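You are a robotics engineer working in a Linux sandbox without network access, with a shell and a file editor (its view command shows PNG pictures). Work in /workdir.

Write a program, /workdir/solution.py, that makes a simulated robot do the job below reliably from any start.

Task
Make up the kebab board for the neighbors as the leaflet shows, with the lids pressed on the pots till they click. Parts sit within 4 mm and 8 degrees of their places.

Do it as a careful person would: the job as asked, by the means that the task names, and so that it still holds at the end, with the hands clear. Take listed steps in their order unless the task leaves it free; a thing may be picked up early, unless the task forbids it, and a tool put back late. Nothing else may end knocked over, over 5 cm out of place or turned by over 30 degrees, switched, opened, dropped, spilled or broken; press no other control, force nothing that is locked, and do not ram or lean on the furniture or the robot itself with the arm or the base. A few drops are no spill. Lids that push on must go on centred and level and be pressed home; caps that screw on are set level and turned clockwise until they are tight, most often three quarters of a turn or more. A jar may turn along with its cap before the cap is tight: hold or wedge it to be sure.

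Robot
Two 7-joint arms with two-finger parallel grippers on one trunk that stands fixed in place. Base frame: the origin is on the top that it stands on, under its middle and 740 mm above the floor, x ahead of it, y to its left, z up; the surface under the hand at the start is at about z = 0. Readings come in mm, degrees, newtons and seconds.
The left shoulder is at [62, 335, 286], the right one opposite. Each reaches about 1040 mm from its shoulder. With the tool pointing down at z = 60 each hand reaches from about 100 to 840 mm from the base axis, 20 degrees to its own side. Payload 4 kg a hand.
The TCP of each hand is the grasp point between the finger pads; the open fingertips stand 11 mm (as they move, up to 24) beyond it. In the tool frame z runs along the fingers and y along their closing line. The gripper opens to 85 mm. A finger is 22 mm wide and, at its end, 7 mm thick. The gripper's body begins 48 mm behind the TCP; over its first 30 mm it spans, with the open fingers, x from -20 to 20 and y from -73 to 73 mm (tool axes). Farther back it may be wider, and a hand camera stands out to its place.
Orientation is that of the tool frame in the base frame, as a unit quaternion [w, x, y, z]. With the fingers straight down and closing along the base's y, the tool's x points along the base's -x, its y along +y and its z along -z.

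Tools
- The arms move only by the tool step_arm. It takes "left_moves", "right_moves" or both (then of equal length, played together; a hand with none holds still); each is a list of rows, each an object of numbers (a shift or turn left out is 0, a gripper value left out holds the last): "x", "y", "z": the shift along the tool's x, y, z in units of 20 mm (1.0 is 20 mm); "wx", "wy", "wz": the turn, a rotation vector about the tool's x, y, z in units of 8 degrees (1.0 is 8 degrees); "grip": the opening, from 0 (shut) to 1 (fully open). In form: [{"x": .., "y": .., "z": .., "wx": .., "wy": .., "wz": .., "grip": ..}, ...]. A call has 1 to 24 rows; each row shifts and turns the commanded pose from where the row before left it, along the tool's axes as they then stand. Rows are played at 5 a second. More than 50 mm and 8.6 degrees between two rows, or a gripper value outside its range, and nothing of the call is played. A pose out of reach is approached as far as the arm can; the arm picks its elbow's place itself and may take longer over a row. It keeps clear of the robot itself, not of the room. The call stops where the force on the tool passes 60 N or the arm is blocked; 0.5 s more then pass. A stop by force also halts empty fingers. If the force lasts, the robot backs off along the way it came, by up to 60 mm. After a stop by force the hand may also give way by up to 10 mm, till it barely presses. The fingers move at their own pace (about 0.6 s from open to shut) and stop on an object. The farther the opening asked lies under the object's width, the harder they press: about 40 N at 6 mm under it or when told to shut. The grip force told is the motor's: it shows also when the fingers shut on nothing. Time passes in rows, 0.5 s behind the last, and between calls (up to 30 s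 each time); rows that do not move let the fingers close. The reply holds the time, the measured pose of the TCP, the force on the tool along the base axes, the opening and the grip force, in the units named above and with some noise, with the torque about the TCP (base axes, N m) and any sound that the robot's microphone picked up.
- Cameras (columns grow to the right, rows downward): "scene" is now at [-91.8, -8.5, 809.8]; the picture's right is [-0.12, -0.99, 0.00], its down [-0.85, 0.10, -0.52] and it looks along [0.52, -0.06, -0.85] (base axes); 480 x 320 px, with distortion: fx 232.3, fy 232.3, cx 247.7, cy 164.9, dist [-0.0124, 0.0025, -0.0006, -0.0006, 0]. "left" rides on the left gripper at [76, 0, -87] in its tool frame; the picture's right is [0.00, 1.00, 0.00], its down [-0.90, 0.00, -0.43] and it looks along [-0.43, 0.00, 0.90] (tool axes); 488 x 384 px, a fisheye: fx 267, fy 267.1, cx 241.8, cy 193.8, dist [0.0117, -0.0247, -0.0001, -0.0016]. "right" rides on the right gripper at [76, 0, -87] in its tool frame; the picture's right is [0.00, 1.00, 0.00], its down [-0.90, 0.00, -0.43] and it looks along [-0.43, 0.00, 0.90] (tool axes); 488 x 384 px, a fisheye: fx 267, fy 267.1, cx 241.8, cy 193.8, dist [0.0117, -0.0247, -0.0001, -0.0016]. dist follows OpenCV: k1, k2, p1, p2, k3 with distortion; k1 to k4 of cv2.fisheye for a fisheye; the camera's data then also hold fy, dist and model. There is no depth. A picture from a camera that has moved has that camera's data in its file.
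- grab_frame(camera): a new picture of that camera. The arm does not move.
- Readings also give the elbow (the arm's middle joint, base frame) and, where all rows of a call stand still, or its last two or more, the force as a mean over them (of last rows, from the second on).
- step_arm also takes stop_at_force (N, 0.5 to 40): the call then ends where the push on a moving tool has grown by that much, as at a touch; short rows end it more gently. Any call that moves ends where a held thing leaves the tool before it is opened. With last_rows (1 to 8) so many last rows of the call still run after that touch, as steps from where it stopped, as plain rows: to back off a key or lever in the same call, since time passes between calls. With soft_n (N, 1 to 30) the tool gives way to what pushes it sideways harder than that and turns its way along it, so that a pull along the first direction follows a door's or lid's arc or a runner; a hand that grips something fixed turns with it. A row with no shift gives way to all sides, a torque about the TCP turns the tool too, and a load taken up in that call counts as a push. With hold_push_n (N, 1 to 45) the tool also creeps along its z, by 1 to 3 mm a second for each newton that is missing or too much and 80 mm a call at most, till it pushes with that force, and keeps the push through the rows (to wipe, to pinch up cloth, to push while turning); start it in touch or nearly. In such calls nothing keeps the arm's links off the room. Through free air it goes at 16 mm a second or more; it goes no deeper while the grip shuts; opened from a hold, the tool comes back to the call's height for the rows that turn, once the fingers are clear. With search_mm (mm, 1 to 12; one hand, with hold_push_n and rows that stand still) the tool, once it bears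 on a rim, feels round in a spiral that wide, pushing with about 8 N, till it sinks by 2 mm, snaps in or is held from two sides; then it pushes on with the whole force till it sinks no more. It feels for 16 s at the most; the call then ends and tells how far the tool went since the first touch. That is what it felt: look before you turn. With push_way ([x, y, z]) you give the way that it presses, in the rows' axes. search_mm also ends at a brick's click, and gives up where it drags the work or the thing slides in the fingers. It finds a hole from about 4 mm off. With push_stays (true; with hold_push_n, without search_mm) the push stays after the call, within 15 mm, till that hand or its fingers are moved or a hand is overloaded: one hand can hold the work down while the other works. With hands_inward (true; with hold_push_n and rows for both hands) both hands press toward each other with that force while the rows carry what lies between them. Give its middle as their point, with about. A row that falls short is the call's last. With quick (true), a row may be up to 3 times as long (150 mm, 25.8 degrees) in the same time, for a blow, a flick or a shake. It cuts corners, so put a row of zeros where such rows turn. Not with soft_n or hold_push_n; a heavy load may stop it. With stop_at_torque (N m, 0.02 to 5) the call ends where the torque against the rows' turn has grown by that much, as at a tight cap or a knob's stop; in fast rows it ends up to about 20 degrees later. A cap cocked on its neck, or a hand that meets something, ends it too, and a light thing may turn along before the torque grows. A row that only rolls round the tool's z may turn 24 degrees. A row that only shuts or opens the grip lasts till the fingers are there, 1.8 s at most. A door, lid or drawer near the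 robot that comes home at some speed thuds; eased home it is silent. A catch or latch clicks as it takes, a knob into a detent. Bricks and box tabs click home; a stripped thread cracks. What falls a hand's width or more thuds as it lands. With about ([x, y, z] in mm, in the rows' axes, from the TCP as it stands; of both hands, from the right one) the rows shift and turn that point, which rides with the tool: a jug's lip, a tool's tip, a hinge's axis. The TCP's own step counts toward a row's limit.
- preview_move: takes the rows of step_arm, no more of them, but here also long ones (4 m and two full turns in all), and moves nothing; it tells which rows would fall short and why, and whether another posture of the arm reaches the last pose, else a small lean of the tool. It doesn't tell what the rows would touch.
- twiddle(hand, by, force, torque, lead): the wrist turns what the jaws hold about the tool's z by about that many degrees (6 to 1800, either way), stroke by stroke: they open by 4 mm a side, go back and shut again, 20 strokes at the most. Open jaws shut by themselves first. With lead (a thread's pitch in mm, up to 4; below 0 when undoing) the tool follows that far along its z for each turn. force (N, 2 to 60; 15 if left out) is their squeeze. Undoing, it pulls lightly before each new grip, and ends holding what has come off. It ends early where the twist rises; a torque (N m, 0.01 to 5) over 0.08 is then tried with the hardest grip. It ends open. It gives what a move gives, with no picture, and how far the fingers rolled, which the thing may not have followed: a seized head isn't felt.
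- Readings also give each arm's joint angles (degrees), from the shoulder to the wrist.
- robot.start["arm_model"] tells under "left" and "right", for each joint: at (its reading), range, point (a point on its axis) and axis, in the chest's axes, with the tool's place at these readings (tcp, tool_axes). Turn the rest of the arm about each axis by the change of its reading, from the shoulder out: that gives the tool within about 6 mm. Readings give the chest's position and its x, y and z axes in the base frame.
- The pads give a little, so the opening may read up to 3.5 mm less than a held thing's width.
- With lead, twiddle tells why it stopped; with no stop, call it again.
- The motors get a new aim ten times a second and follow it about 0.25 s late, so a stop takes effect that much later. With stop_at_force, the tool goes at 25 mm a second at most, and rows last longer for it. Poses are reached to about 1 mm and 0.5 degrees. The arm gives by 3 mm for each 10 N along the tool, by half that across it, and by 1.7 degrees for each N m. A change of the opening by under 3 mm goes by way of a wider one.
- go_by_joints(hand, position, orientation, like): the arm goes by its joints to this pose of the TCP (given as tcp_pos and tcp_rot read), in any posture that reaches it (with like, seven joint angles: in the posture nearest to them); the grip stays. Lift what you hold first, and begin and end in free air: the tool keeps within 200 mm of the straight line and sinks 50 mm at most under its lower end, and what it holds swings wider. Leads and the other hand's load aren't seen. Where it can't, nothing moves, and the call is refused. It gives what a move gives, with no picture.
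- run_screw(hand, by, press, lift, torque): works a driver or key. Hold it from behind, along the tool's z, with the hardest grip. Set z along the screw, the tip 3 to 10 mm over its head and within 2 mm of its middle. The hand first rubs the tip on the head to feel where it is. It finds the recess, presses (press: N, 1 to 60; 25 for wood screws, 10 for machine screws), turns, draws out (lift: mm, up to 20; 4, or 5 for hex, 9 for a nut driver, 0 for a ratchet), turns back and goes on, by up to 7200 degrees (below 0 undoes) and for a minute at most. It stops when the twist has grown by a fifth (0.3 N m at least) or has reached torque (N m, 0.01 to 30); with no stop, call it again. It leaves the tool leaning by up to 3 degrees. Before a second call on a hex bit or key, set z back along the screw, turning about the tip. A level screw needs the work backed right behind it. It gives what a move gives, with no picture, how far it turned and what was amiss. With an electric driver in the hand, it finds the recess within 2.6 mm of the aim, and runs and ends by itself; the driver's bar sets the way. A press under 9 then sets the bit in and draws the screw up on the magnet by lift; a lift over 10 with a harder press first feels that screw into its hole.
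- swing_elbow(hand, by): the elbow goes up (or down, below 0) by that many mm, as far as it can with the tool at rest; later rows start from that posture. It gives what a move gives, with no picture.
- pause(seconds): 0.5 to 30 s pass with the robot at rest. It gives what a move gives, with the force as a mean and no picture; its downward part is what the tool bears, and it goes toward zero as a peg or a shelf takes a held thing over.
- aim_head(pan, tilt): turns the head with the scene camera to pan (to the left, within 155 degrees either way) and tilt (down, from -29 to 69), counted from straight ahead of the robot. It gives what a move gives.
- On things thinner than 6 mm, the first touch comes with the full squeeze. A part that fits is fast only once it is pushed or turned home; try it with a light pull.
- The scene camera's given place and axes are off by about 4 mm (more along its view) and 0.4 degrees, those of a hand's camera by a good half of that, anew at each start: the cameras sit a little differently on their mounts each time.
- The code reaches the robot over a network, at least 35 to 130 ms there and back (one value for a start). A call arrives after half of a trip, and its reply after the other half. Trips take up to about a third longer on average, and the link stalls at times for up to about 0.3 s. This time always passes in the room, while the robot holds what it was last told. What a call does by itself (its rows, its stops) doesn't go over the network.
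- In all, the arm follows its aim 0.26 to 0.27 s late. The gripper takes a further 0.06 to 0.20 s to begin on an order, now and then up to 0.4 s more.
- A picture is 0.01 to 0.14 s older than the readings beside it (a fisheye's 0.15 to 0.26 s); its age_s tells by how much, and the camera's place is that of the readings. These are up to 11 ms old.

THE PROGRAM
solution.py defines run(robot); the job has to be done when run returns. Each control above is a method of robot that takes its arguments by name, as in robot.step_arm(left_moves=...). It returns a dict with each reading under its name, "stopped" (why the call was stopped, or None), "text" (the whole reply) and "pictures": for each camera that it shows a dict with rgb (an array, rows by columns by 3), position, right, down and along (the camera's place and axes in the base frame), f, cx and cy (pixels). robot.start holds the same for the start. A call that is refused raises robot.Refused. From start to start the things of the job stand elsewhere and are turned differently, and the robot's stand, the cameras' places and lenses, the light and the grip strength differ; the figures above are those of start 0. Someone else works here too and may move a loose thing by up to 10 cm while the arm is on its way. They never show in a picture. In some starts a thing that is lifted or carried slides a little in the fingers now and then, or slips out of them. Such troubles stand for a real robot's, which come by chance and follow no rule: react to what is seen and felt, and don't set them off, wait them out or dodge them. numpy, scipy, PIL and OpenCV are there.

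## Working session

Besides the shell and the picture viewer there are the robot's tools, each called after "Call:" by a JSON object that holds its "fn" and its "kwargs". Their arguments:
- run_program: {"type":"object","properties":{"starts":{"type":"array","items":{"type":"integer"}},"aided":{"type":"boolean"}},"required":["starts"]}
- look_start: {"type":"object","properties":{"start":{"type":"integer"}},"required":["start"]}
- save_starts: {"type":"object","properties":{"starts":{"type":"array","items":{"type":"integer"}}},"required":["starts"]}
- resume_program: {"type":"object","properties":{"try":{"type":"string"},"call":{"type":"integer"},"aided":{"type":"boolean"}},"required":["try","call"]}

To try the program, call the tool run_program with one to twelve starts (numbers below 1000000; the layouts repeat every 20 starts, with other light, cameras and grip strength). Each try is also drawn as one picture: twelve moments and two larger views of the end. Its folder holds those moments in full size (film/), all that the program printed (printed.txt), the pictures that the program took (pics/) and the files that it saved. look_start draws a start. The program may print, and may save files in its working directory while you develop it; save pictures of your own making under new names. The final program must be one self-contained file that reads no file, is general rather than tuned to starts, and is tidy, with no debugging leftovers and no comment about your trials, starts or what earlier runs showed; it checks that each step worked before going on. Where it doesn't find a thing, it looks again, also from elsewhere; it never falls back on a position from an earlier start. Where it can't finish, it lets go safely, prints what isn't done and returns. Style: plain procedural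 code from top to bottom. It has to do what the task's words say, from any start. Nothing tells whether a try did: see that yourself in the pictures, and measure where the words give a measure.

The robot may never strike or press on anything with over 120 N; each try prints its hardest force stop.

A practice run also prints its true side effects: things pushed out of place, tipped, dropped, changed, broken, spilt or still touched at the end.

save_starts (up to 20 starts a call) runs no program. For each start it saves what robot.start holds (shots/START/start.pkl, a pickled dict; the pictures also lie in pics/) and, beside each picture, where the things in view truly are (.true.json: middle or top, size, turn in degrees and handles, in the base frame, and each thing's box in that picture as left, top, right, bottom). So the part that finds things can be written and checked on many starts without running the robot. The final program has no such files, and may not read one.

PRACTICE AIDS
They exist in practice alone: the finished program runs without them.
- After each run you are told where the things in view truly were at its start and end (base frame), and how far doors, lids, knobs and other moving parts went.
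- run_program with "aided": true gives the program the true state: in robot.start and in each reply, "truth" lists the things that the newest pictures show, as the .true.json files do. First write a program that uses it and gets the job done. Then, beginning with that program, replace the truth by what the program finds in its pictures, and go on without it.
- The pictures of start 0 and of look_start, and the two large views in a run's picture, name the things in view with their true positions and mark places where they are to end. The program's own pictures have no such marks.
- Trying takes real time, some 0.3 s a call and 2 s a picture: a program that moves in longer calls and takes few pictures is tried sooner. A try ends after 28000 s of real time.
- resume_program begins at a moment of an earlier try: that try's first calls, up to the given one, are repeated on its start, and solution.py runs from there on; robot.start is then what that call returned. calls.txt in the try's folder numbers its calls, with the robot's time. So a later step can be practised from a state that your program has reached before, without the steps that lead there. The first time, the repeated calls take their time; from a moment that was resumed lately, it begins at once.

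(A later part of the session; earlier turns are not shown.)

```bash
cd /workdir && ls runs | tail -12; grep -n "STEP 1[234]" runs/017_start24/log.txt; awk '/STEP 12/,0' runs/017_start24/log.txt | cut -c1-230
```

```text
015_start15
015_start16
015_start17
015_start18
016_start20
016_start21
017_start22
017_start23
017_start24
017_start25
017_start26
017_start27
307:[525 t952 p102] STEP 12 pita
319:[553 t992 p107] STEP 13 pita
358:[628 t1128 p121] STEP 14 pita
[525 t952 p102] STEP 12 pita
[525 t952 p102]   choose pita [ 447. -731.   47.] t0 y-86 e0.78 c0.92 cost 5 right lean 0 w 9 
[529 t958 p103]   scan missing {}
[533 t966 p104]   fit refit pita n1 q 0.74 v 1.00 moved [ 0.1 -0.4  0.2  0.   0.  -0.3] err [0.5 0.1 0.2] tilt 0/0
[535 t969 p104]   feel free [ -0.3  -0.7 -36.6] at [ 446.3 -733.4   78.2] F [-0.3, 1.0, -0.1]
[536 t970 p104]   grasp -> True gap 9.4
[538 t973 p104]  pick -> ('right', 'gap', 9.4, array([ 446.7, -732.3,  180.2,   93.5,    0. ]), array([-55,  41, -18,  72,  12,  68, -49]))
[541 t978 p105]   fit measure board n1 q 0.70 v 0.31 moved [-0.3 -0.   0.   0.   0.   0. ] err [-0.5  0.5  0. ] tilt 0/0
[544 t982 p106]   fit measure board n1 q 0.80 v 0.26 moved [ 0.2  0.1  0.   0.   0.  -0.1] err [-0.4  0.2  0. ] tilt 0/0
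[548 t987 p106]   lower early 0.2 aside 0 gap 9.4 F [-1.4, 0.4, -0.3]
[551 t991 p106]  deliver -> True gap 85.4 [ 390.  -361.2  187.7   91.8    0. ] [-38  16 -40 116  13  51 -97]
[553 t992 p107]   fit sits pita n1 q 0.78 v 1.00 moved [-0.   0.8 -0.  -0.3 -0.2 -0.4] err [ 0.   0.4 -0. ] tilt 0/0
[553 t992 p107] STEP 13 pita
[553 t992 p107]   choose pita [ 435. -558.   47.] t0 y-86 e0.80 c0.98 cost 22 right lean 10 w 9 
[556 t996 p108]   scan missing {}
[560 t1003 p109]   fit refit pita n1 q 0.75 v 1.00 moved [-0.1 -0.6  0.5  0.   0.  -0.4] err [0.1 0.1 0.5] tilt 0/0
[562 t1006 p109]   feel free [  0.5   7.5 -35.6] at [ 433.8 -534.5   80.2] F [-0.6, 0.4, 0.2]
[563 t1008 p109]   grasp -> True gap 8.9
[565 t1010 p109]  pick -> ('right', 'gap', 8.9, array([ 435. , -546.5,  181.9,   93.1,   10. ]), array([-63,  35, -44,  93,  16,  65, -70]))
[567 t1013 p109]  DROPPED pita
[567 t1013 p109]  LOST right pita [ 458.3 -550.7  180.6]
[570 t1017 p109]  SEARCH pita [ 458.3 -550.7  180.6]
[573 t1020 p110]     detect 1 ['pita(F) [ 402. -555.   27.] t131 y91 e0.77 c0.96']
[582 t1034 p113]     detect 3 []
[582 t1034 p113]     detect 3 ['pita(F) [ 402. -555.   29.] t131 y-90 e0.79 c0.96']
[582 t1034 p113]   IDENTIFY pita [ 401.8 -554.6   27.1] 3 -> ['pita(F) [ 402. -555.   29.] t131 y-90 e0.79 c0.96']
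[582 t1034 p113]     truth [402.0, -555.0, 27.0] t 130 y -90.0
[582 t1034 p113]     truth [440.0, -633.0, 47.0] t 0 y -86.0
[582 t1034 p113]  search done; missing 0
[582 t1034 p113]   choose pita(F) [ 402. -555.   29.] t131 y-90 e0.79 c0.96 cost 62 right lean 24 w 68 RELAY 29
[585 t1056 p114]   fit refit pita n4 q 0.77 v 1.00 moved [-0.  -0.   0.2 -0.  -0.2 -0.1] err [0.  0.2 1.5] tilt 131/130
[585 t1056 p114]   fit refit pita n1 q 0.72 v 1.00 moved [-0.1  0.1  0.2 -0.   0.  -0. ] err [-0.2  0.3  1.4] tilt 131/130
[589 t1062 p115]   fit refit pita n4 q 0.79 v 1.00 moved [ 0.   0.  -0.  -0.   0.1  0. ] err [0.1 0.2 1.5] tilt 131/130
[589 t1062 p115]   fit refit pita n1 q 0.80 v 1.00 moved [-0.   0.1  0.1 -0.   0.  -0. ] err [-0.   0.2  1.5] tilt 131/130
[591 t1065 p115]   feel free [  6.   13.1 -32.8] at [ 395.  -568.3   32.2] F [-0.1, 0.1, -0.6]
[592 t1067 p115]   grasp -> True gap 66.5
[594 t1070 p115]  HAND OVER right
[601 t1086 p117]   fit hand_over pita n2 q 0.79 v 0.77 moved [ 1.2 -0.8  2.1 -2.8 -0.1  0.8] err [-0.7 -0.6 -0.6] tilt 79/79
[601 t1086 p117]   fit hand_over pita n2 q 0.79 v 0.77 moved [ 3.   4.1 -0.8 -2.8 -0.1  0.8] err [-0.7 -0.6 -0.6] tilt 79/79
[601 t1086 p117]   fit hand_over pita n2 q 0.50 v 0.84 moved [ 1.3  0.7 -2.2 -2.  -0.4  1.4] err [-6.1  3.  -7.1] tilt 79/79
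[605 t1093 p118]   fit refit pita n3 q 0.79 v 0.77 moved [ 0.   0.1  0.  -0.3 -0.1 -0.2] err [-0.6 -0.6 -0.6] tilt 79/79
[605 t1093 p118]   fit refit pita n1 q 0.85 v 0.78 moved [-0.   0.   0.  -0.  -0.  -0.1] err [-0.6 -0.6 -0.6] tilt 79/79
[607 t1096 p118]   feel free [ -4.4 -33.6 -11.4] at [404.6  34.7 228.3] F [-1.1, 0.7, 0.3]
[608 t1097 p118]   grasp -> True gap 9.2
[612 t1105 p118]  handed -> left
[612 t1105 p118]  pick -> ('left', 'gap', 9.2, array([ 404.5,   34.7,  228.3, -151. ,   69.4]), array([-30,  48, -47, 117, -57,  44, -14]))
[616 t1113 p119]   fit measure board n1 q 0.82 v 0.22 moved [0.  0.5 0.  0.  0.  0. ] err [0.  0.2 0. ] tilt 0/0
[619 t1117 p120]   fit measure board n1 q 0.73 v 0.19 moved [-0.  -0.3  0.   0.   0.  -0. ] err [-0.3  0.2  0. ] tilt 0/0
[623 t1123 p120]   lower early -0.6 aside 0 gap 9.2 F [-0.1, -1.3, 1.7]
[626 t1127 p120]  deliver -> True gap 85.3 [ 315.8 -345.7  190.    91.7    9.9] [ 60  61 -30  32  24  80  12]
[628 t1128 p121]   fit sits pita n1 q 0.83 v 1.00 moved [-0.   1.1 -1.2 -0.4  0.9 -0.3] err [-0.6 -1.  -1.2] tilt 1/0
[628 t1128 p121] STEP 14 pita
[628 t1128 p121]   choose pita [ 440. -633.   47.] t0 y-87 e0.80 c0.92 cost 131 right lean 30 w 9 
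[633 t1142 p122]   scan missing {}
[637 t1149 p123]   fit refit pita n1 q 0.64 v 1.00 moved [ 0.  -0.3 -0.2  0.   0.   0.1] err [ 0.1 -0.1 -0.2] tilt 0/0
[639 t1153 p123]   feel free [ -1.   17.7 -32.9] at [ 439.7 -636.    81.3] F [-0.6, 0.5, 0.9]
[640 t1154 p123]   grasp -> True gap 9.4
[642 t1157 p123]  pick -> ('right', 'gap', 9.4, array([ 441.1, -669.6,  182. ,   92.8,   30.2]), array([-64,  55, -32,  55,   4,  95, -47]))
[644 t1160 p123]  DROPPED pita
[644 t1160 p123]  LOST right pita [ 459.2 -646.7  180.6]
[647 t1163 p123]  SEARCH pita [ 459.2 -646.7  180.6]
[650 t1167 p124]     detect 1 ['pita(F) [ 450. -709.   50.] t64 y-88 e0.70 c0.87']
[659 t1184 p127]     detect 3 ['pita [ 450. -715.   47.] t0 y-91 e0.37 c0.58']
[659 t1184 p127]     detect 3 ['pita(F) [ 449. -700.   64.] t171 y92 e0.57 c0.91']
[659 t1184 p127]   IDENTIFY pita [ 449.9 -709.4   50.4] 3 -> ['pita(F) [ 449. -700.   64.] t171 y92 e0.57 c0.91']
[659 t1184 p127]     truth [449.0, -694.0, 50.0] t 57 y -87.0
[659 t1184 p127]  search done; missing 0
[659 t1184 p127]   choose pita(F) [ 449. -700.   64.] t171 y92 e0.57 c0.91 cost 36 right lean 0 w 9 RELAY 22
[662 t1201 p128]   fit refit pita n4 q 0.59 v 1.00 moved [ 1.   0.5  0.5  0.4 -0.  -0.2] err [ 0.1 -5.5 13.8] tilt 171/57
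[662 t1201 p128]   fit refit pita n1 q 0.71 v 1.00 moved [ 0.1  0.1 -0.  -0.   0.   0. ] err [ 0.1 -5.4 13.8] tilt 171/57
[666 t1207 p129]   fit refit pita n4 q 0.59 v 1.00 moved [ 0.2  0.1  0.1 -0.1 -0.1  0.1] err [ 0.1 -5.3 13.7] tilt 171/57
[666 t1207 p129]   fit refit pita n1 q 0.72 v 1.00 moved [ 0.   0.1 -0.  -0.1  0.   0. ] err [ 0.2 -5.3 13.7] tilt 171/57
[668 t1210 p129]   feel free [ -0.3  -0.5 -36.7] at [ 450.4 -699.6   85.4] F [0.5, 0.3, 0.1]
[669 t1212 p129]   grasp -> True gap 9.3
[671 t1214 p129]  HAND OVER right
[673 t1226 p129] REFUSED go_by_joints it found no way there; nothing moved {'hand': 'left', 'position': [375.97768511010804, 132.92697070547402, 172.19453250533772], 'orientation': [0.5699955487247431, 0.3427437877175754, 0.483773
[673 t1226 p129]   route left seed 1 stops 2 cpu 0.0 [376.  132.9 172.2]
[674 t1230 p129] REFUSED go_by_joints it found no way there; nothing moved {'hand': 'left', 'position': [375.97768511010804, 132.92697070547402, 172.19453250533772], 'orientation': [0.5699955487247431, 0.3427437877175754, 0.483773
[674 t1230 p129]   route left seed 2 stops 3 cpu 0.0 [376.  132.9 172.2]
[676 t1233 p129] REFUSED go_by_joints it found no way there; nothing moved {'hand': 'left', 'position': [375.97768511010804, 132.92697070547402, 172.19453250533772], 'orientation': [0.5699955487247431, 0.3427437877175754, 0.483773
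[676 t1233 p129]   route left seed 3 stops 3 cpu 0.0 [376.  132.9 172.2]
[683 t1240 p131]   fit hand_over pita n2 q 0.73 v 0.94 moved [ 1.9  0.6 -2.6  0.1  0.3 -0.2] err [  2.6 -10.7  12. ] tilt 117/10
[683 t1240 p131]   fit hand_over pita n2 q 0.66 v 0.89 moved [-0.4  0.6 -4.1  0.3  3.1 -0.2] err [ 1.9 -6.1 11.2] tilt 120/10
[683 t1240 p131]   fit hand_over pita n2 q 0.63 v 0.93 moved [-0.4  0.6 -2.7  0.4  1.  -0.2] err [ 0.6 -0.2  7. ] tilt 118/10
[687 t1246 p132]   fit refit pita n3 q 0.70 v 0.96 moved [ 0.3  0.   0.9  0.1 -1.6 -0.3] err [  2.4 -10.1  11.3] tilt 116/10
[687 t1246 p132]   fit refit pita n1 q 0.68 v 1.00 moved [-0.2 -0.   0.   0.  -0.1 -0.1] err [  2.4 -10.   11.4] tilt 116/10
[689 t1249 p132]   feel free [  5.3 -33.3  10.3] at [393.4  27.7 204. ] F [-0.4, 0.2, -0.7]
[690 t1251 p132]   grasp -> True gap 9.2
[694 t1259 p132]  handed -> left
[694 t1259 p132]  pick -> ('left', 'gap', 9.2, array([393.5,  27.9, 203.8,  70.6, 106.3]), array([-27,  83, -34, 128, -87,  68,  15]))
[698 t1271 p133]   fit measure board n1 q 0.76 v 0.19 moved [ 0.4  0.1  0.   0.   0.  -0. ] err [-0.2 -0.2  0. ] tilt 0/0
[701 t1275 p134]   fit measure board n1 q 0.72 v 0.18 moved [ 0.4 -0.2  0.   0.   0.   0.1] err [-0.3 -0.6  0. ] tilt 0/0
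[705 t1281 p134]   lower early 1.2 aside 0 gap 9.2 F [0.5, -2.3, 1.5]
[708 t1284 p134]  deliver -> True gap 85.3 [ 245.9 -347.2  192.9   91.9   10. ] [ 68  54 -17  43  12  73   8]
[710 t1286 p135]   fit sits pita n1 q 0.83 v 1.00 moved [ 4.1 -0.3  0.2  0.1  1.9  0.1] err [  0.4   4.9 -14.8] tilt 2/113
[710 t1286 p135]   NOT SITTING 14
[721 t1308 p138]   fit sits pita n3 q 0.51 v 1.00 moved [ 1.2 -0.2  1.5 -0.   1.5  0.1] err [  0.4   7.8 -13.5] tilt 2/113
[739 t1341 p144]   fit sits rest n6 q 0.63 v 0.54 moved [ 0.1  0.5 -0.2  0.2 -0.1  0.1] err [ 0.1 -0.1 -0.2] tilt 0/0
[739 t1341 p144]   fit sits rest n6 q 0.66 v 0.61 moved [ 0.  -0.2 -0.5 -0.6 -0.1  0. ] err [ 0.6 -0.1 -0.5] tilt 1/0
[739 t1341 p144]   fit sits kebab n6 q 0.63 v 0.78 moved [-1.5  0.3  0.4  0.   0.2  0.1] err [-0.4 -0.3  0.4] tilt 0/0
[739 t1341 p144]   fit sits kebab n6 q 0.66 v 0.67 moved [0.1 0.4 0.4 0.  0.3 0.1] err [-0.4 -0.2  0.4] tilt 0/2
[739 t1341 p144]   fit sits kebab n6 q 0.65 v 0.62 moved [-0.4  0.3  0.5 -0.   0.2  0.2] err [-0.5 -0.3  0.5] tilt 0/14
[739 t1341 p144]   fit sits kebab n6 q 0.58 v 0.57 moved [ 0.1  0.6 -0.8 -0.  -0.2  0.1] err [-0.6 -0.1 -0.8] tilt 0/68
[739 t1341 p144]   fit sits lid n6 q 0.82 v 1.00 moved [-1.7  1.2  0.7  0.1 -0.1  0.1] err [0.2 0.5 0.7] tilt 0/0
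[739 t1341 p144]   fit sits lid n6 q 0.83 v 0.97 moved [-0.8  2.2  0.6 -0.1  0.1 -0.1] err [-0.5 -0.4  0.6] tilt 0/0
[739 t1341 p144]   fit sits lid n6 q 0.82 v 0.80 moved [ 1.3 -0.5  0.7 -0.1 -0.1 -0. ] err [0.3 0.1 0.7] tilt 0/0
[739 t1341 p144]   fit sits pita n6 q 0.67 v 0.71 moved [-0.7  0.1 -0.6 -0.3  0.4 -0.4] err [-0.5  0.4 -0.6] tilt 0/0
[739 t1341 p144]   fit sits pita n6 q 0.68 v 0.67 moved [ 0.9  1.4 -0.4  0.7  1.4 -0.3] err [-0.9 -0.8 -0.4] tilt 2/0
[739 t1341 p144]   fit sits pita n6 q 0.54 v 0.89 moved [ 0.9 -1.3  0.2 -1.8  2.  -0.9] err [ -0.7   8.1 -14.8] tilt 3/113
[740 t1347 p144] end; cpu 178 wall 1706
```

```bash
cd /workdir && awk '/STEP 0/,0' runs/017_start25/log.txt | cut -c1-260 | head -90
```

```text
[52 t136 p15] STEP 0 rest
[52 t136 p15]   choose rest [505. 371.  31.] t0 y-92 e0.76 c0.90 cost 8 left lean 0 w 8 
[56 t149 p16]   scan missing {'rest': 1}
[56 t149 p16]  SEARCH rest [505.  370.6  31. ]
[59 t159 p17]     detect 1 ['rest(F) [509. 476.  65.] t154 y-91 e0.69 c0.57', 'rest(F) [514. 367.  73.] t27 y90 e0.59 c0.50']
[70 t185 p20]     detect 3 ['rest [506. 371.  31.] t0 y88 e0.71 c0.42']
[70 t185 p20]     detect 3 ['rest(F) [505. 371.  31.] t180 y88 e0.68 c0.45']
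[70 t185 p20]   IDENTIFY rest [509.4 476.3  64.6] 3 -> []
[70 t185 p20]   scan missing {'rest': 1}
[74 t206 p21]     detect 1 ['rest(F) [506. 395.  48.] t20 y-89 e0.58 c0.37']
[74 t206 p21]   scan missing {'rest': 1}
[77 t213 p22]     detect 1 ['rest(F) [518. 384.  27.] t176 y88 e0.73 c0.35', 'rest(F) [512. 361.  66.] t27 y-100 e0.54 c0.51']
[88 t235 p25]     detect 3 ['rest [506. 371.  31.] t0 y88 e0.74 c0.26']
[88 t235 p25]     detect 3 ['rest(F) [506. 371.  32.] t0 y88 e0.76 c0.29']
[88 t235 p25]   IDENTIFY rest [517.8 383.7  27.4] 3 -> []
[88 t235 p25]     truth [466.0, 372.0, 31.0] t 0 y -92.0
[88 t235 p25]     truth [506.0, 371.0, 31.0] t 0 y -92.0
[88 t235 p25]   scan missing {'rest': 1}
[91 t258 p26]     detect 1 ['rest(F) [508. 371.  31.] t7 y-91 e0.81 c0.80']
[100 t283 p29]     detect 3 ['rest [506. 371.  31.] t0 y88 e0.72 c0.39']
[100 t283 p29]     detect 3 ['rest(F) [506. 372.  31.] t180 y-92 e0.72 c0.45']
[100 t283 p29]   IDENTIFY rest [508.  370.7  31.3] 3 -> []
[100 t283 p29]     truth [466.0, 372.0, 31.0] t 0 y -92.0
[100 t283 p29]     truth [506.0, 371.0, 31.0] t 0 y -92.0
[100 t283 p29]   scan missing {}
[100 t283 p29]  search done; missing 0
[100 t283 p29]  pick -> None
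[100 t283 p29]   choose rest [506. 371.  31.] t0 y88 e0.81 c0.91 cost 7 left lean 0 w 8 
[103 t304 p30]   scan missing {'rest': 1}
[103 t304 p30]  SEARCH rest [505.6 370.7  31. ]
[106 t314 p31]     detect 1 ['rest(F) [517. 376.  30.] t176 y88 e0.84 c0.52', 'rest(F) [504. 343.  99.] t151 y89 e0.57 c0.40']
[116 t340 p34]     detect 3 ['rest [506. 371.  31.] t0 y-92 e0.75 c0.47']
[116 t340 p34]     detect 3 ['rest(F) [507. 371.  31.] t2 y-92 e0.73 c0.46']
[116 t340 p34]   IDENTIFY rest [516.7 376.3  30. ] 3 -> ['rest [506. 371.  31.] t0 y-92 e0.75 c0.47']
[116 t340 p34]     truth [466.0, 372.0, 31.0] t 0 y -92.0
[116 t340 p34]     truth [506.0, 371.0, 31.0] t 0 y -92.0
[116 t340 p34]  search done; missing 0
[116 t340 p34]  pick -> None
[116 t340 p34]   choose rest [466. 372.  31.] t0 y88 e0.75 c0.69 cost 6 left lean 0 w 8 
[119 t360 p35]   scan missing {}
[123 t373 p36]   fit refit rest n1 q 0.74 v 1.00 moved [0.3 0.8 0.6 0.  0.  0.2] err [-0.4  0.2  0.6] tilt 0/0
[125 t376 p36]   feel free [ -0.2   0.  -36.1] at [467.  372.   54.1] F [-0.7, -0.8, -0.1]
[126 t377 p36]   grasp -> True gap 8.0
[128 t380 p36]  pick -> ('left', 'gap', 8.0, array([466.4, 372.5, 155. , -91.5,   0.4]), array([-25,  26, -27, 106,  16,  50, -98]))
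[131 t386 p36] pick/play !! heard: thud
[132 t389 p36]  DROPPED rest
[132 t389 p36]  LOST left rest [414.9 227.  171.9]
[135 t392 p36]  SEARCH rest [414.9 227.  171.9]
[138 t395 p37]     detect 1 ['rest(F) [426. 239.  12.] t61 y87 e0.73 c0.85', 'rest(F) [424. 233.  33.] t126 y87 e0.61 c0.77']
[148 t417 p40]     detect 3 []
[148 t417 p40]     detect 3 ['rest(F) [426. 239.  13.] t63 y-93 e0.72 c0.78']
[148 t417 p40]   IDENTIFY rest [425.6 239.1  12.1] 3 -> ['rest(F) [426. 239.  13.] t63 y-93 e0.72 c0.78']
[148 t417 p40]     truth [426.0, 239.0, 13.0] t 64 y -93.0
[148 t417 p40]  search done; missing 0
[148 t417 p40]   choose rest(F) [426. 239.  13.] t63 y-93 e0.72 c0.78 cost 215 right lean 27 w 46 RELAY 10
[153 t448 p41]   fit refit rest n4 q 0.73 v 0.99 moved [ 0.  0.  0. -0. -0.  0.] err [-0.3  0.1  0.2] tilt 63/64
[153 t448 p41]   fit refit rest n1 q 0.78 v 1.00 moved [ 0.   0.1  0.   0.  -0.1  0.1] err [-0.2  0.1  0.1] tilt 63/64
[157 t454 p42]   fit refit rest n4 q 0.73 v 0.99 moved [ 0.1 -0.   0.1 -0.1 -0.   0. ] err [-0.3  0.1  0.2] tilt 63/64
[157 t454 p42]   fit refit rest n1 q 0.75 v 1.00 moved [ 0.2  0.2  0.  -0.  -0.2  0.1] err [-0.2 -0.1  0.1] tilt 63/64
[159 t458 p42]   feel touch [ 15.3  -1.4 -32.9] at [416.9 291.4  36.7] F [0.1, 0.0, 1.1]
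[162 t461 p42]   grasp -> False gap 85.2
[174 t494 p45]     detect 3 ['rest [421. 255.  31.] t0 y-91 e0.36 c0.66']
[174 t494 p45]     detect 3 ['rest(F) [425. 239.  12.] t63 y-93 e0.73 c0.73']
[174 t494 p45]   IDENTIFY rest [425.7 239.1  13.2] 3 -> ['rest(F) [425. 239.  12.] t63 y-93 e0.73 c0.73']
[174 t494 p45]     truth [426.0, 239.0, 13.0] t 64 y -93.0
[174 t494 p45]  pick -> None
[174 t494 p45]   choose rest [506. 371.  31.] t0 y-92 e0.73 c0.74 cost 6 left lean 0 w 8 
[177 t513 p46]   scan missing {}
[181 t526 p47]   fit refit rest n1 q 0.71 v 1.00 moved [-0.2  0.2  0.4  0.   0.   0.5] err [0.3 0.1 0.4] tilt 0/0
[183 t529 p47]   feel free [  0.7  -0.3 -36.1] at [506.2 371.4  54.4] F [0.6, -0.2, -0.1]
[184 t530 p47]   grasp -> True gap 8.0
[186 t533 p47]  pick -> ('left', 'gap', 8.0, array([506.9, 371.2, 154.6, -91.5,   0.2]), array([-24,  31, -28,  98,  18,  54, -99]))
[190 t540 p48]   fit measure rest n1 q 0.73 v 0.75 moved [ 0.2  0.1  0.1 -0.   0.1 -0.2] err [ 0.6 -0.2 -0.1] tilt 0/0
[190 t540 p48]   fit measure rest n1 q 0.73 v 0.75 moved [ 0.3  0.1  8.1 -0.   0.  -0.2] err [ 0.6 -0.2 -0.2] tilt 0/0
[190 t540 p48]   fit measure rest n1 q 0.63 v 0.81 moved [-1.5  0.1  8.9  0.   1.5 -0.2] err [ 0.4  1.6 -7.4] tilt 2/0
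[190 t540 p48]   fit measure board n1 q 0.88 v 0.33 moved [ 0.  -0.6  0.   0.   0.  -0.1] err [-0.9 -0.1  0. ] tilt 0/0
[193 t544 p49]   fit measure rest n1 q 0.70 v 0.75 moved [ 0.   0.   0.  -0.   0.  -0.1] err [-0.  -0.5 -0. ] tilt 0/0
[193 t544 p49]   fit measure rest n1 q 0.70 v 0.75 moved [ 0.   0.   7.9 -0.  -0.  -0. ] err [-0.  -0.5 -0.1] tilt 0/0
[193 t544 p49]   fit measure rest n1 q 0.59 v 0.80 moved [-1.5 -0.   7.5  0.   1.1 -0. ] err [-0.2  1.  -8.6] tilt 1/0
[193 t544 p49]   fit measure board n1 q 0.90 v 0.28 moved [0.3 0.1 0.  0.  0.  0. ] err [-0.7 -0.3  0. ] tilt 0/0
[197 t549 p49]   lower early 0.7 aside 0 gap 8.0 F [0.4, -0.1, 0.3]
[200 t553 p49]  deliver -> True gap 84.9 [358.3 126.5 171.4 -86.8   0.3] [  36   17    2  114   -1   48 -126]
[202 t554 p50]   fit sits rest n1 q 0.78 v 1.00 moved [-0.5 -0.3  0.6  0.4  0.  -0.1] err [-0.1 -0.9  0.6] tilt 0/0
[202 t554 p50] STEP 1 rest
[202 t554 p50]   choose rest(F) [425. 239.  12.] t63 y-93 e0.73 c0.73 cost 362 right lean 27 w 46 RELAY 18
[207 t573 p51]   fit refit rest n4 q 0.73 v 1.00 moved [ 0.  -0.2  0.2 -0.   0.   0.1] err [-0.5  0.2 -0.5] tilt 63/64
[207 t573 p51]   fit refit rest n1 q 0.78 v 1.00 moved [ 0.1  0.1  0.3  0.  -0.1  0.2] err [-0.3  0.1 -0.4] tilt 63/64
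[211 t579 p52]   fit refit rest n4 q 0.72 v 1.00 moved [-0.  -0.1  0.1  0.1 -0.  -0. ] err [-0.5  0.2 -0.3] tilt 63/64
[211 t579 p52]   fit refit rest n1 q 0.74 v 1.00 moved [ 0.2  0.2  0.3  0.  -0.1  0.1] err [-0.2  0.  -0.3] tilt 63/64
[213 t582 p52]   feel touch [ 16.   -0.4 -32. ] at [415.7 291.9  36.7] F [0.8, -0.4, 0.9]
```

```bash
cd /workdir && awk '/STEP 0/,0' runs/017_start25/log.txt | cut -c1-200 | tail -n +91 | grep -v "fit refit" | head -70
```

```text
[216 t586 p52]   grasp -> False gap 85.2
[227 t611 p55]     detect 3 []
[227 t611 p55]     detect 3 ['rest(F) [428. 240.  14.] t59 y86 e0.74 c0.78']
[227 t611 p55]   IDENTIFY rest [425.4 239.2  12.2] 3 -> ['rest(F) [428. 240.  14.] t59 y86 e0.74 c0.78']
[227 t611 p55]     truth [428.0, 240.0, 14.0] t 60 y -94.0
[227 t611 p55]  pick -> None
[227 t611 p55]   choose rest(F) [428. 240.  14.] t59 y86 e0.74 c0.78 cost 377 right lean 31 w 46 RELAY 15
[238 t653 p57]   feel touch [ 17.8  -1.2 -31. ] at [418.5 292.8  38. ] F [0.4, -0.4, 0.3]
[241 t657 p57]   grasp -> False gap 85.3
[252 t692 p60]     detect 3 ['rest [428. 239.  31.] t0 y-95 e0.35 c0.61']
[252 t692 p60]     detect 3 ['rest(F) [428. 240.  14.] t59 y86 e0.75 c0.76']
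[252 t692 p60]   IDENTIFY rest [427.8 239.8  14.1] 3 -> ['rest(F) [428. 240.  14.] t59 y86 e0.75 c0.76']
[252 t692 p60]     truth [428.0, 240.0, 14.0] t 60 y -94.0
[252 t692 p60]  pick -> None
[252 t692 p60]   choose rest(F) [428. 240.  14.] t59 y86 e0.75 c0.76 cost 418 right lean 31 w 46 RELAY 17
[263 t733 p62]   feel touch [ 18.5  -1.8 -30.5] at [418.3 292.7  38. ] F [0.4, 0.6, 1.0]
[266 t736 p62]   grasp -> False gap 85.3
[277 t768 p65]     detect 3 []
[277 t768 p65]     detect 3 ['rest(F) [428. 240.  14.] t59 y86 e0.73 c0.72']
[277 t768 p65]   IDENTIFY rest [428.3 239.7  14.2] 3 -> ['rest(F) [428. 240.  14.] t59 y86 e0.73 c0.72']
[277 t768 p65]     truth [428.0, 240.0, 14.0] t 60 y -94.0
[277 t768 p65]  pick -> None
[277 t768 p65]   choose rest(F) [428. 240.  14.] t59 y86 e0.73 c0.72 cost 490 right lean 31 w 46 RELAY 17
[288 t812 p67]   feel touch [ 18.7  -1.1 -30.6] at [418.8 293.7  38.2] F [1.2, 0.0, 0.7]
[291 t815 p67]   grasp -> False gap 85.3
[302 t836 p70]     detect 3 ['rest [438. 240.  31.] t0 y-95 e0.37 c0.63']
[302 t836 p70]     detect 3 ['rest(F) [429. 240.  14.] t58 y85 e0.71 c0.78']
[302 t836 p70]   IDENTIFY rest [428.2 239.8  13.8] 3 -> ['rest(F) [429. 240.  14.] t58 y85 e0.71 c0.78']
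[302 t836 p70]     truth [429.0, 240.0, 14.0] t 59 y -94.0
[302 t836 p70]  pick -> None
[302 t836 p70]   choose rest(F) [429. 240.  14.] t58 y85 e0.71 c0.78 cost 538 right lean 32 w 46 RELAY 15
[313 t876 p72]   feel touch [ 19.2  -2.3 -30.4] at [419.1 292.3  38.6] F [0.9, -0.1, 0.3]
[316 t880 p72]   grasp -> False gap 85.1
[328 t910 p75]     detect 3 []
[328 t910 p75]     detect 3 ['rest(F) [429. 240.  14.] t58 y86 e0.75 c0.73']
[328 t910 p75]   IDENTIFY rest [428.9 239.8  14.2] 3 -> ['rest(F) [429. 240.  14.] t58 y86 e0.75 c0.73']
[328 t910 p75]     truth [429.0, 240.0, 14.0] t 59 y -94.0
[328 t910 p75]  pick -> None
[328 t910 p75]   choose rest(F) [429. 240.  14.] t58 y86 e0.75 c0.73 cost 11071 left lean 66 w 8 
[328 t910 p75]  SEARCH rest [429.1 239.9  13.9]
[331 t929 p76]     detect 1 ['rest(F) [429. 240.  13.] t58 y86 e0.75 c0.71', 'rest(F) [431. 232.  56.] t130 y86 e0.57 c0.63']
[341 t953 p79]     detect 3 []
[341 t953 p79]     detect 3 ['rest(F) [429. 240.  14.] t58 y86 e0.75 c0.71']
[341 t953 p79]   IDENTIFY rest [429.2 240.   12.6] 3 -> ['rest(F) [429. 240.  14.] t58 y86 e0.75 c0.71']
[341 t953 p79]     truth [429.0, 240.0, 14.0] t 59 y -94.0
[341 t953 p79]  search done; missing 0
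[341 t953 p79]   choose rest(F) [429. 240.  14.] t58 y86 e0.75 c0.71 cost 492 right lean 32 w 46 RELAY 14
[352 t992 p81]   feel touch [ 18.9  -1.  -30.1] at [419.4 294.6  38.2] F [0.5, 0.5, 1.3]
[355 t995 p81]   grasp -> False gap 85.1
[366 t1026 p84]     detect 3 ['rest [430. 240.  31.] t0 y-91 e0.35 c0.58']
[366 t1026 p84]     detect 3 ['rest(F) [429. 240.  14.] t58 y-94 e0.77 c0.71']
[366 t1026 p84]   IDENTIFY rest [429.1 240.1  14.5] 3 -> ['rest(F) [429. 240.  14.] t58 y-94 e0.77 c0.71']
[366 t1026 p84]     truth [429.0, 240.0, 14.0] t 59 y -94.0
[366 t1026 p84]  pick -> None
[366 t1026 p84]   choose rest(F) [429. 240.  14.] t58 y-94 e0.77 c0.71 cost 11089 left lean 66 w 8 
[366 t1026 p84]  SEARCH rest [429.2 239.9  14.1]
[369 t1044 p85]     detect 1 ['rest(F) [429. 239.  14.] t121 y-94 e0.71 c0.64', 'rest(F) [431. 229.  56.] t137 y82 e0.57 c0.58']
[379 t1066 p88]     detect 3 []
[379 t1066 p88]     detect 3 ['rest(F) [429. 240.  14.] t58 y-94 e0.75 c0.71']
[379 t1066 p88]   IDENTIFY rest [428.7 239.1  13.8] 3 -> ['rest(F) [429. 240.  14.] t58 y-94 e0.75 c0.71']
[379 t1066 p88]     truth [429.0, 240.0, 14.0] t 59 y -94.0
[379 t1066 p88]  search done; missing 0
[379 t1066 p88]   choose rest(F) [429. 240.  14.] t58 y-94 e0.75 c0.71 cost 570 right lean 32 w 46 RELAY 14
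[390 t1110 p90]   feel touch [ 18.7  -2.4 -30.6] at [419.4 292.3  38.4] F [-0.1, -0.6, 0.7]
[393 t1114 p90]   grasp -> False gap 85.1
[404 t1136 p93]     detect 3 ['rest [438. 240.  31.] t0 y-94 e0.38 c0.73']
[404 t1136 p93]     detect 3 ['rest(F) [435. 241.  16.] t54 y87 e0.73 c0.78']
[404 t1136 p93]   IDENTIFY rest [429.3 239.8  14.2] 3 -> ['rest(F) [435. 241.  16.] t54 y87 e0.73 c0.78']
[404 t1136 p93]     truth [435.0, 241.0, 15.0] t 55 y -93.0
[404 t1136 p93]  pick -> None
```

```bash
cd /workdir && awk '/STEP 0/,0' runs/017_start26/log.txt | cut -c1-200 | grep -v "fit refit\|fit measure" | head -60; echo ======; awk '/STEP 7/,0' runs/017_start27/log.txt | cut -c1-200 | grep -v "fit refit\|fit measure" | head -80
```

```text
[55 t147 p15] STEP 0 rest
[55 t147 p15]   choose rest [532. 353.  31.] t0 y-89 e0.73 c0.75 cost 36 left lean 0 w 8 
[59 t155 p16]   scan missing {}
[65 t171 p17]   feel free [ -1.1  -0.5 -35.7] at [531.4 351.7  54.1] F [0.2, 0.3, -0.1]
[66 t172 p17]   grasp -> True gap 8.1
[68 t175 p17]  pick -> ('left', 'gap', 8.1, array([531.9, 351.6, 154.5,  90.5,   0. ]), array([-31,  40, -47,  93,  32,  61,  64]))
[69 t175 p17] pick/play !! heard: thud
[70 t178 p17]  DROPPED rest
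[70 t178 p17]  LOST left rest [535.2 344.6 153.8]
[73 t181 p17]  SEARCH rest [535.2 344.6 153.8]
[76 t184 p18]     detect 1 ['rest(F) [533. 301.  77.] t153 y90 e0.61 c0.88']
[85 t201 p21]     detect 3 ['rest [534. 355.  31.] t0 y-89 e0.49 c0.65']
[85 t201 p21]     detect 3 ['rest(F) [534. 351.  36.] t3 y-90 e0.73 c0.67']
[85 t201 p21]   IDENTIFY rest [532.6 301.3  76.8] 3 -> ['rest(F) [534. 351.  36.] t3 y-90 e0.73 c0.67']
[85 t201 p21]     truth [493.0, 353.0, 31.0] t 0 y -90.0
[85 t201 p21]     truth [534.0, 351.0, 36.0] t 3 y -90.0
[85 t201 p21]  search done; missing 0
[85 t201 p21]   choose rest(F) [534. 351.  36.] t3 y-90 e0.73 c0.67 cost 6 left lean 3 w 8 
[94 t230 p23]   feel free [  0.2  -1.6 -35.8] at [533.2 351.1  59.2] F [-0.5, 0.6, -0.9]
[95 t231 p23]   grasp -> True gap 8.0
[97 t234 p23]  pick -> ('left', 'gap', 8.0, array([534.1, 355.2, 160.7, -89.7,   3. ]), array([-23,  34, -28,  93,  14,  56, -99]))
[108 t251 p25]   lower early 0.4 aside 0 gap 8.0 F [0.2, -1.2, 1.0]
[111 t255 p25]  deliver -> True gap 85.4 [ 266.  -113.6  173.3   93.6    0.3] [ 38  38 -44  88  29  64  -3]
[113 t256 p26]   fit sits rest n1 q 0.65 v 1.00 moved [-0.4 -0.2  0.4 -0.5  0.3  0. ] err [0.1 1.1 0.4] tilt 1/0
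[113 t256 p26] STEP 1 rest
[113 t256 p26]   choose rest [493. 353.  31.] t0 y90 e0.75 c0.64 cost 4 left lean 0 w 8 
[116 t261 p27]   scan missing {}
[122 t277 p28]   feel free [  0.4  -0.6 -35.8] at [493.6 352.4  53. ] F [-0.7, -0.2, 0.2]
[123 t278 p28]   grasp -> True gap 7.8
[125 t281 p28]  pick -> ('left', 'gap', 7.8, array([492.9, 351.5, 153.2,  90.2,   0.2]), array([-36,  37, -51, 101,  33,  58,  61]))
[127 t283 p28] pick/play !! heard: thud
[128 t287 p28]  DROPPED rest
[128 t287 p28]  LOST left rest [422.2  22.9 185.7]
[131 t290 p28]  SEARCH rest [422.2  22.9 185.7]
[134 t293 p29]     detect 1 ['rest(F) [468.  46.  11.] t85 y93 e0.76 c0.84', 'rest(F) [465.  46.  30.] t111 y-87 e0.62 c0.85']
[143 t309 p32]     detect 3 []
[143 t309 p32]     detect 3 ['rest(F) [469.  45.   4.] t89 y95 e0.71 c0.61', 'rest(F) [457.  42.  47.] t152 y93 e0.53 c0.28']
[143 t309 p32]   IDENTIFY rest [467.6  45.8  11.1] 3 -> ['rest(F) [469.  45.   4.] t89 y95 e0.71 c0.61']
[143 t309 p32]     truth [469.0, 45.0, 4.0] t 90 y -85.0
[143 t309 p32]  search done; missing 0
[143 t309 p32]   choose rest(F) [469.  45.   4.] t89 y95 e0.71 c0.61 cost 16756 left lean 89 w 8 
[143 t309 p32]  SEARCH rest [468.6  44.9   3.5]
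[146 t329 p33]     detect 1 ['rest(F) [468.  45.   3.] t93 y95 e0.76 c0.86', 'rest(F) [468.  37.  32.] t76 y93 e0.62 c0.73']
[155 t347 p36]     detect 3 []
[155 t347 p36]     detect 3 ['rest(F) [468.  45.   4.] t89 y95 e0.65 c0.60']
[155 t347 p36]   IDENTIFY rest [468.4  44.6   3.5] 3 -> ['rest(F) [468.  45.   4.] t89 y95 e0.65 c0.60']
[155 t347 p36]     truth [469.0, 45.0, 4.0] t 90 y -85.0
[155 t347 p36]  search done; missing 0
[155 t347 p36]   choose rest(F) [468.  45.   4.] t89 y95 e0.65 c0.60 cost 16656 left lean 89 w 8 
[155 t347 p36]  SEARCH rest [468.5  45.1   3.5]
[158 t366 p37]     detect 1 ['rest(F) [467.  46.  13.] t89 y-87 e0.77 c0.84', 'rest(F) [463.  56.  72.] t93 y-89 e0.62 c0.66']
[167 t384 p40]     detect 3 []
[167 t384 p40]     detect 3 ['rest(F) [468.  45.   4.] t89 y-85 e0.65 c0.57']
[167 t384 p40]   IDENTIFY rest [466.5  46.5  13.2] 3 -> ['rest(F) [468.  45.   4.] t89 y-85 e0.65 c0.57']
[167 t384 p40]     truth [469.0, 45.0, 4.0] t 90 y -85.0
[167 t384 p40]  search done; missing 0
[167 t384 p40]   choose rest(F) [468.  45.   4.] t89 y-85 e0.65 c0.57 cost 16786 left lean 89 w 8 
[167 t384 p40]  SEARCH rest [468.5  44.9   3.6]
[170 t403 p41]     detect 1 ['rest(F) [469.  46.  19.] t102 y-84 e0.68 c0.78']
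[179 t422 p44]     detect 3 []
======
[442 t929 p95] STEP 7 tzatziki
[442 t929 p95]   choose tzatziki [ 374. -395.   21.] t0 y64 e0.76 c0.51 cost 11 right lean 10 w 52.2 
[445 t933 p96]   scan missing {}
[451 t944 p97]   feel free [ -6.8   1.  -35.9] at [ 375.6 -394.6   43.7] F [0.1, -0.2, 0.8]
[452 t946 p97]   grasp -> True gap 52.2
[454 t948 p97]  pick -> ('right', 'gap', 52.2, array([ 386. , -395.4,  142. ,  168.5,   10. ]), array([-48,  34, -53, 111,  28,  60, -31]))
[456 t950 p97] pick/play !! heard: thud
[457 t952 p97]  DROPPED tzatziki
[457 t952 p97]  LOST right tzatziki [ 358.2 -311.3  171.4]
[460 t956 p97]  SEARCH tzatziki [ 358.2 -311.3  171.4]
[463 t959 p98]     detect 1 ['tzatziki(F) [ 443. -340.   28.] t96 y123 e0.65 c0.92']
[473 t975 p101]     detect 3 []
[473 t975 p101]     detect 3 ['tzatziki(F) [ 439. -340.   25.] t82 y23 e0.69 c0.85']
[473 t975 p101]   IDENTIFY tzatziki [ 443.  -340.4   28.4] 3 -> ['tzatziki(F) [ 439. -340.   25.] t82 y23 e0.69 c0.85']
[473 t975 p101]     truth [439.0, -340.0, 24.0] t 83 y -153.0
[473 t975 p101]  search done; missing 0
[473 t975 p101]   choose tzatziki(F) [ 439. -340.   25.] t82 y23 e0.69 c0.85 cost 24 right lean 4 w 49 RELAY 18
[482 t998 p103]   feel free [  2.4   0.9 -36.2] at [ 437.7 -340.5   37.5] F [0.3, -0.4, -0.2]
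[483 t1000 p103]   grasp -> True gap 49.8
[485 t1003 p103]  HAND OVER right
[491 t1017 p105]   fit hand_over tzatziki n2 q 0.71 v 0.85 moved [ 0.3 -1.   0.4  0.5 -1.1 -0.3] err [-0.3  0.2  0.2] tilt 37/38
[491 t1017 p105]   fit hand_over tzatziki n2 q 0.71 v 0.85 moved [-1.2  4.7  1.3  0.5 -1.1 -0.3] err [-0.3  0.2  0.1] tilt 37/38
[491 t1017 p105]   fit hand_over tzatziki n2 q 0.71 v 0.85 moved [-2.8 10.4  2.1  0.5 -1.2 -0.3] err [-0.3  0.2  0.1] tilt 37/38
[497 t1026 p106]   feel touch [  0.4 -22.  -28.7] at [329.1  17.4 273.3] F [0.4, 2.0, 0.1]
[500 t1029 p106]   grasp -> False gap 85.0
[505 t1032 p108]   fit hand_over tzatziki n2 q 0.72 v 0.84 moved [ 0.5 -0.9  0.5  0.2 -0.9  0.1] err [0.  0.6 0.5] tilt 37/38
[505 t1032 p108]   fit hand_over tzatziki n2 q 0.72 v 0.84 moved [-1.   4.8  1.4  0.2 -0.9  0.1] err [0.  0.6 0.5] tilt 37/38
[505 t1032 p108]   fit hand_over tzatziki n2 q 0.71 v 0.85 moved [-2.5 10.6  2.3  0.2 -0.9  0.1] err [-0.   0.6  0.5] tilt 37/38
[511 t1041 p109]   feel touch [  0.7 -20.3 -28.3] at [329.3  16.  270. ] F [0.6, 0.3, 1.5]
[514 t1045 p109]   grasp -> False gap 85.3
[519 t1048 p111]   fit hand_over tzatziki n2 q 0.69 v 0.85 moved [ 0.3 -0.9  0.5  0.3 -1.2 -0.1] err [0.2 0.4 0.5] tilt 37/38
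[519 t1048 p111]   fit hand_over tzatziki n2 q 0.69 v 0.85 moved [-1.3  4.8  1.4  0.3 -1.2 -0.1] err [0.2 0.4 0.5] tilt 37/38
[519 t1048 p111]   fit hand_over tzatziki n2 q 0.67 v 0.84 moved [-3.   9.3  2.  -3.  -0.5 -0.4] err [ 0.6  1.2 -0.4] tilt 34/38
[525 t1057 p112]   feel touch [  1.2 -21.7 -29.4] at [329.8  15.2 266.3] F [0.2, 1.0, 2.5]
[528 t1060 p112]   grasp -> False gap 85.0
[528 t1060 p112]  handed -> None
[528 t1060 p112]  pick -> None
[528 t1060 p112]  LET GO right tzatziki [333.1 -14.1 253.1]
[531 t1075 p112]   feel touch [  0.    0.  -97.2] at [ 439.1 -339.8   37.2] F [-0.8, 0.0, 0.2]
[534 t1079 p112]  SEARCH tzatziki [ 439.1 -339.8   37.2]
[537 t1082 p113]     detect 1 ['tzatziki(F) [ 446. -335.   25.] t86 y27 e0.80 c1.00']
[546 t1099 p116]     detect 3 []
[546 t1099 p116]     detect 3 ['tzatziki(F) [ 446. -337.   25.] t82 y26 e0.67 c0.90']
[546 t1099 p116]   IDENTIFY tzatziki [ 446.1 -335.4   25.3] 3 -> ['tzatziki(F) [ 446. -337.   25.] t82 y26 e0.67 c0.90']
[546 t1099 p116]     truth [446.0, -337.0, 24.0] t 83 y -154.0
[546 t1099 p116]  search done; missing 0
[546 t1099 p116]   choose tzatziki(F) [ 446. -337.   25.] t82 y26 e0.67 c0.90 cost 22 right lean 5 w 49 RELAY 18
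[555 t1122 p118]   feel free [  3.2   2.5 -35.1] at [ 444.  -337.3   36.2] F [0.6, 0.0, 0.4]
[556 t1123 p118]   grasp -> True gap 51.4
[558 t1126 p118]  HAND OVER right
[564 t1135 p120]   fit hand_over tzatziki n2 q 0.71 v 0.90 moved [-0.2 -0.5  0.1  0.1 -1.1 -0.6] err [ 0.5  0.4 -0.4] tilt 55/56
[564 t1135 p120]   fit hand_over tzatziki n2 q 0.71 v 0.90 moved [-0.2  5.4  0.9  0.  -1.1 -0.6] err [ 0.5  0.4 -0.4] tilt 55/56
[564 t1135 p120]   fit hand_over tzatziki n2 q 0.71 v 0.90 moved [-0.2 11.3  1.8 -0.  -1.1 -0.5] err [ 0.6  0.4 -0.4] tilt 55/56
[570 t1145 p121]   feel touch [-12.7 -27.  -21.3] at [411.4  20.8 235.3] F [0.6, 1.5, -1.0]
[573 t1148 p121]   grasp -> False gap 85.4
[578 t1151 p123]   fit hand_over tzatziki n2 q 0.69 v 0.89 moved [-0.2 -0.7  0.2 -0.1 -0.9 -0.6] err [0.6 0.7 0.2] tilt 55/55
[578 t1151 p123]   fit hand_over tzatziki n2 q 0.69 v 0.89 moved [-0.2  5.2  1.  -0.2 -0.9 -0.6] err [0.6 0.7 0.2] tilt 55/55
[578 t1151 p123]   fit hand_over tzatziki n2 q 0.69 v 0.90 moved [-0.1 11.1  2.  -0.3 -0.9 -0.4] err [0.6 0.9 0.1] tilt 55/55
[584 t1160 p124]   feel touch [-12.6 -25.8 -20.9] at [410.1  18.3 232.4] F [0.4, 0.7, 0.2]
[587 t1165 p124]   grasp -> False gap 85.1
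[592 t1168 p126]   fit hand_over tzatziki n2 q 0.72 v 0.90 moved [ 0.1 -0.7  0.2 -0.4 -0.8 -0.3] err [-0.2  0.6 -0.2] tilt 55/55
[592 t1168 p126]   fit hand_over tzatziki n2 q 0.73 v 0.90 moved [ 0.1  5.3  1.  -0.4 -0.8 -0.3] err [-0.1  0.6 -0.2] tilt 55/55
[592 t1168 p126]   fit hand_over tzatziki n2 q 0.73 v 0.90 moved [-0.  11.2  1.9 -0.5 -0.8 -0.3] err [-0.1  0.7 -0.2] tilt 55/55
[598 t1177 p127]   feel touch [-12.7 -26.  -20.6] at [409.   15.8 232.7] F [0.3, 0.4, 0.5]
[601 t1180 p127]   grasp -> False gap 85.2
[601 t1180 p127]  handed -> None
[601 t1180 p127]  pick -> None
[601 t1180 p127]  LET GO right tzatziki [393.8 -12.1 223.8]
[604 t1192 p127]   feel touch [  0.    0.  -96.9] at [ 444.4 -336.6   36.2] F [-0.2, -0.3, 0.1]
[607 t1195 p127]  SEARCH tzatziki [ 444.4 -336.6   36.2]
[610 t1198 p128]     detect 1 ['tzatziki(F) [ 448. -334.   26.] t84 y26 e0.80 c0.99']
[619 t1213 p131]     detect 3 []
[619 t1213 p131]     detect 3 ['tzatziki(F) [ 448. -335.   24.] t83 y-154 e0.71 c0.94']
[619 t1213 p131]   IDENTIFY tzatziki [ 448.1 -334.    26.4] 3 -> ['tzatziki(F) [ 448. -335.   24.] t83 y-154 e0.71 c0.94']
[619 t1213 p131]     truth [448.0, -335.0, 24.0] t 83 y -154.0
[619 t1213 p131]  search done; missing 0
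[619 t1213 p131]   choose tzatziki(F) [ 448. -335.   24.] t83 y-154 e0.71 c0.94 cost 22 right lean 1 w 49 RELAY 17
[628 t1237 p133]   feel free [  1.4   0.2 -36.1] at [ 447.2 -335.1   37.3] F [0.6, 0.5, 0.5]
[629 t1239 p133]   grasp -> True gap 51.7
[631 t1241 p133]  HAND OVER right
```

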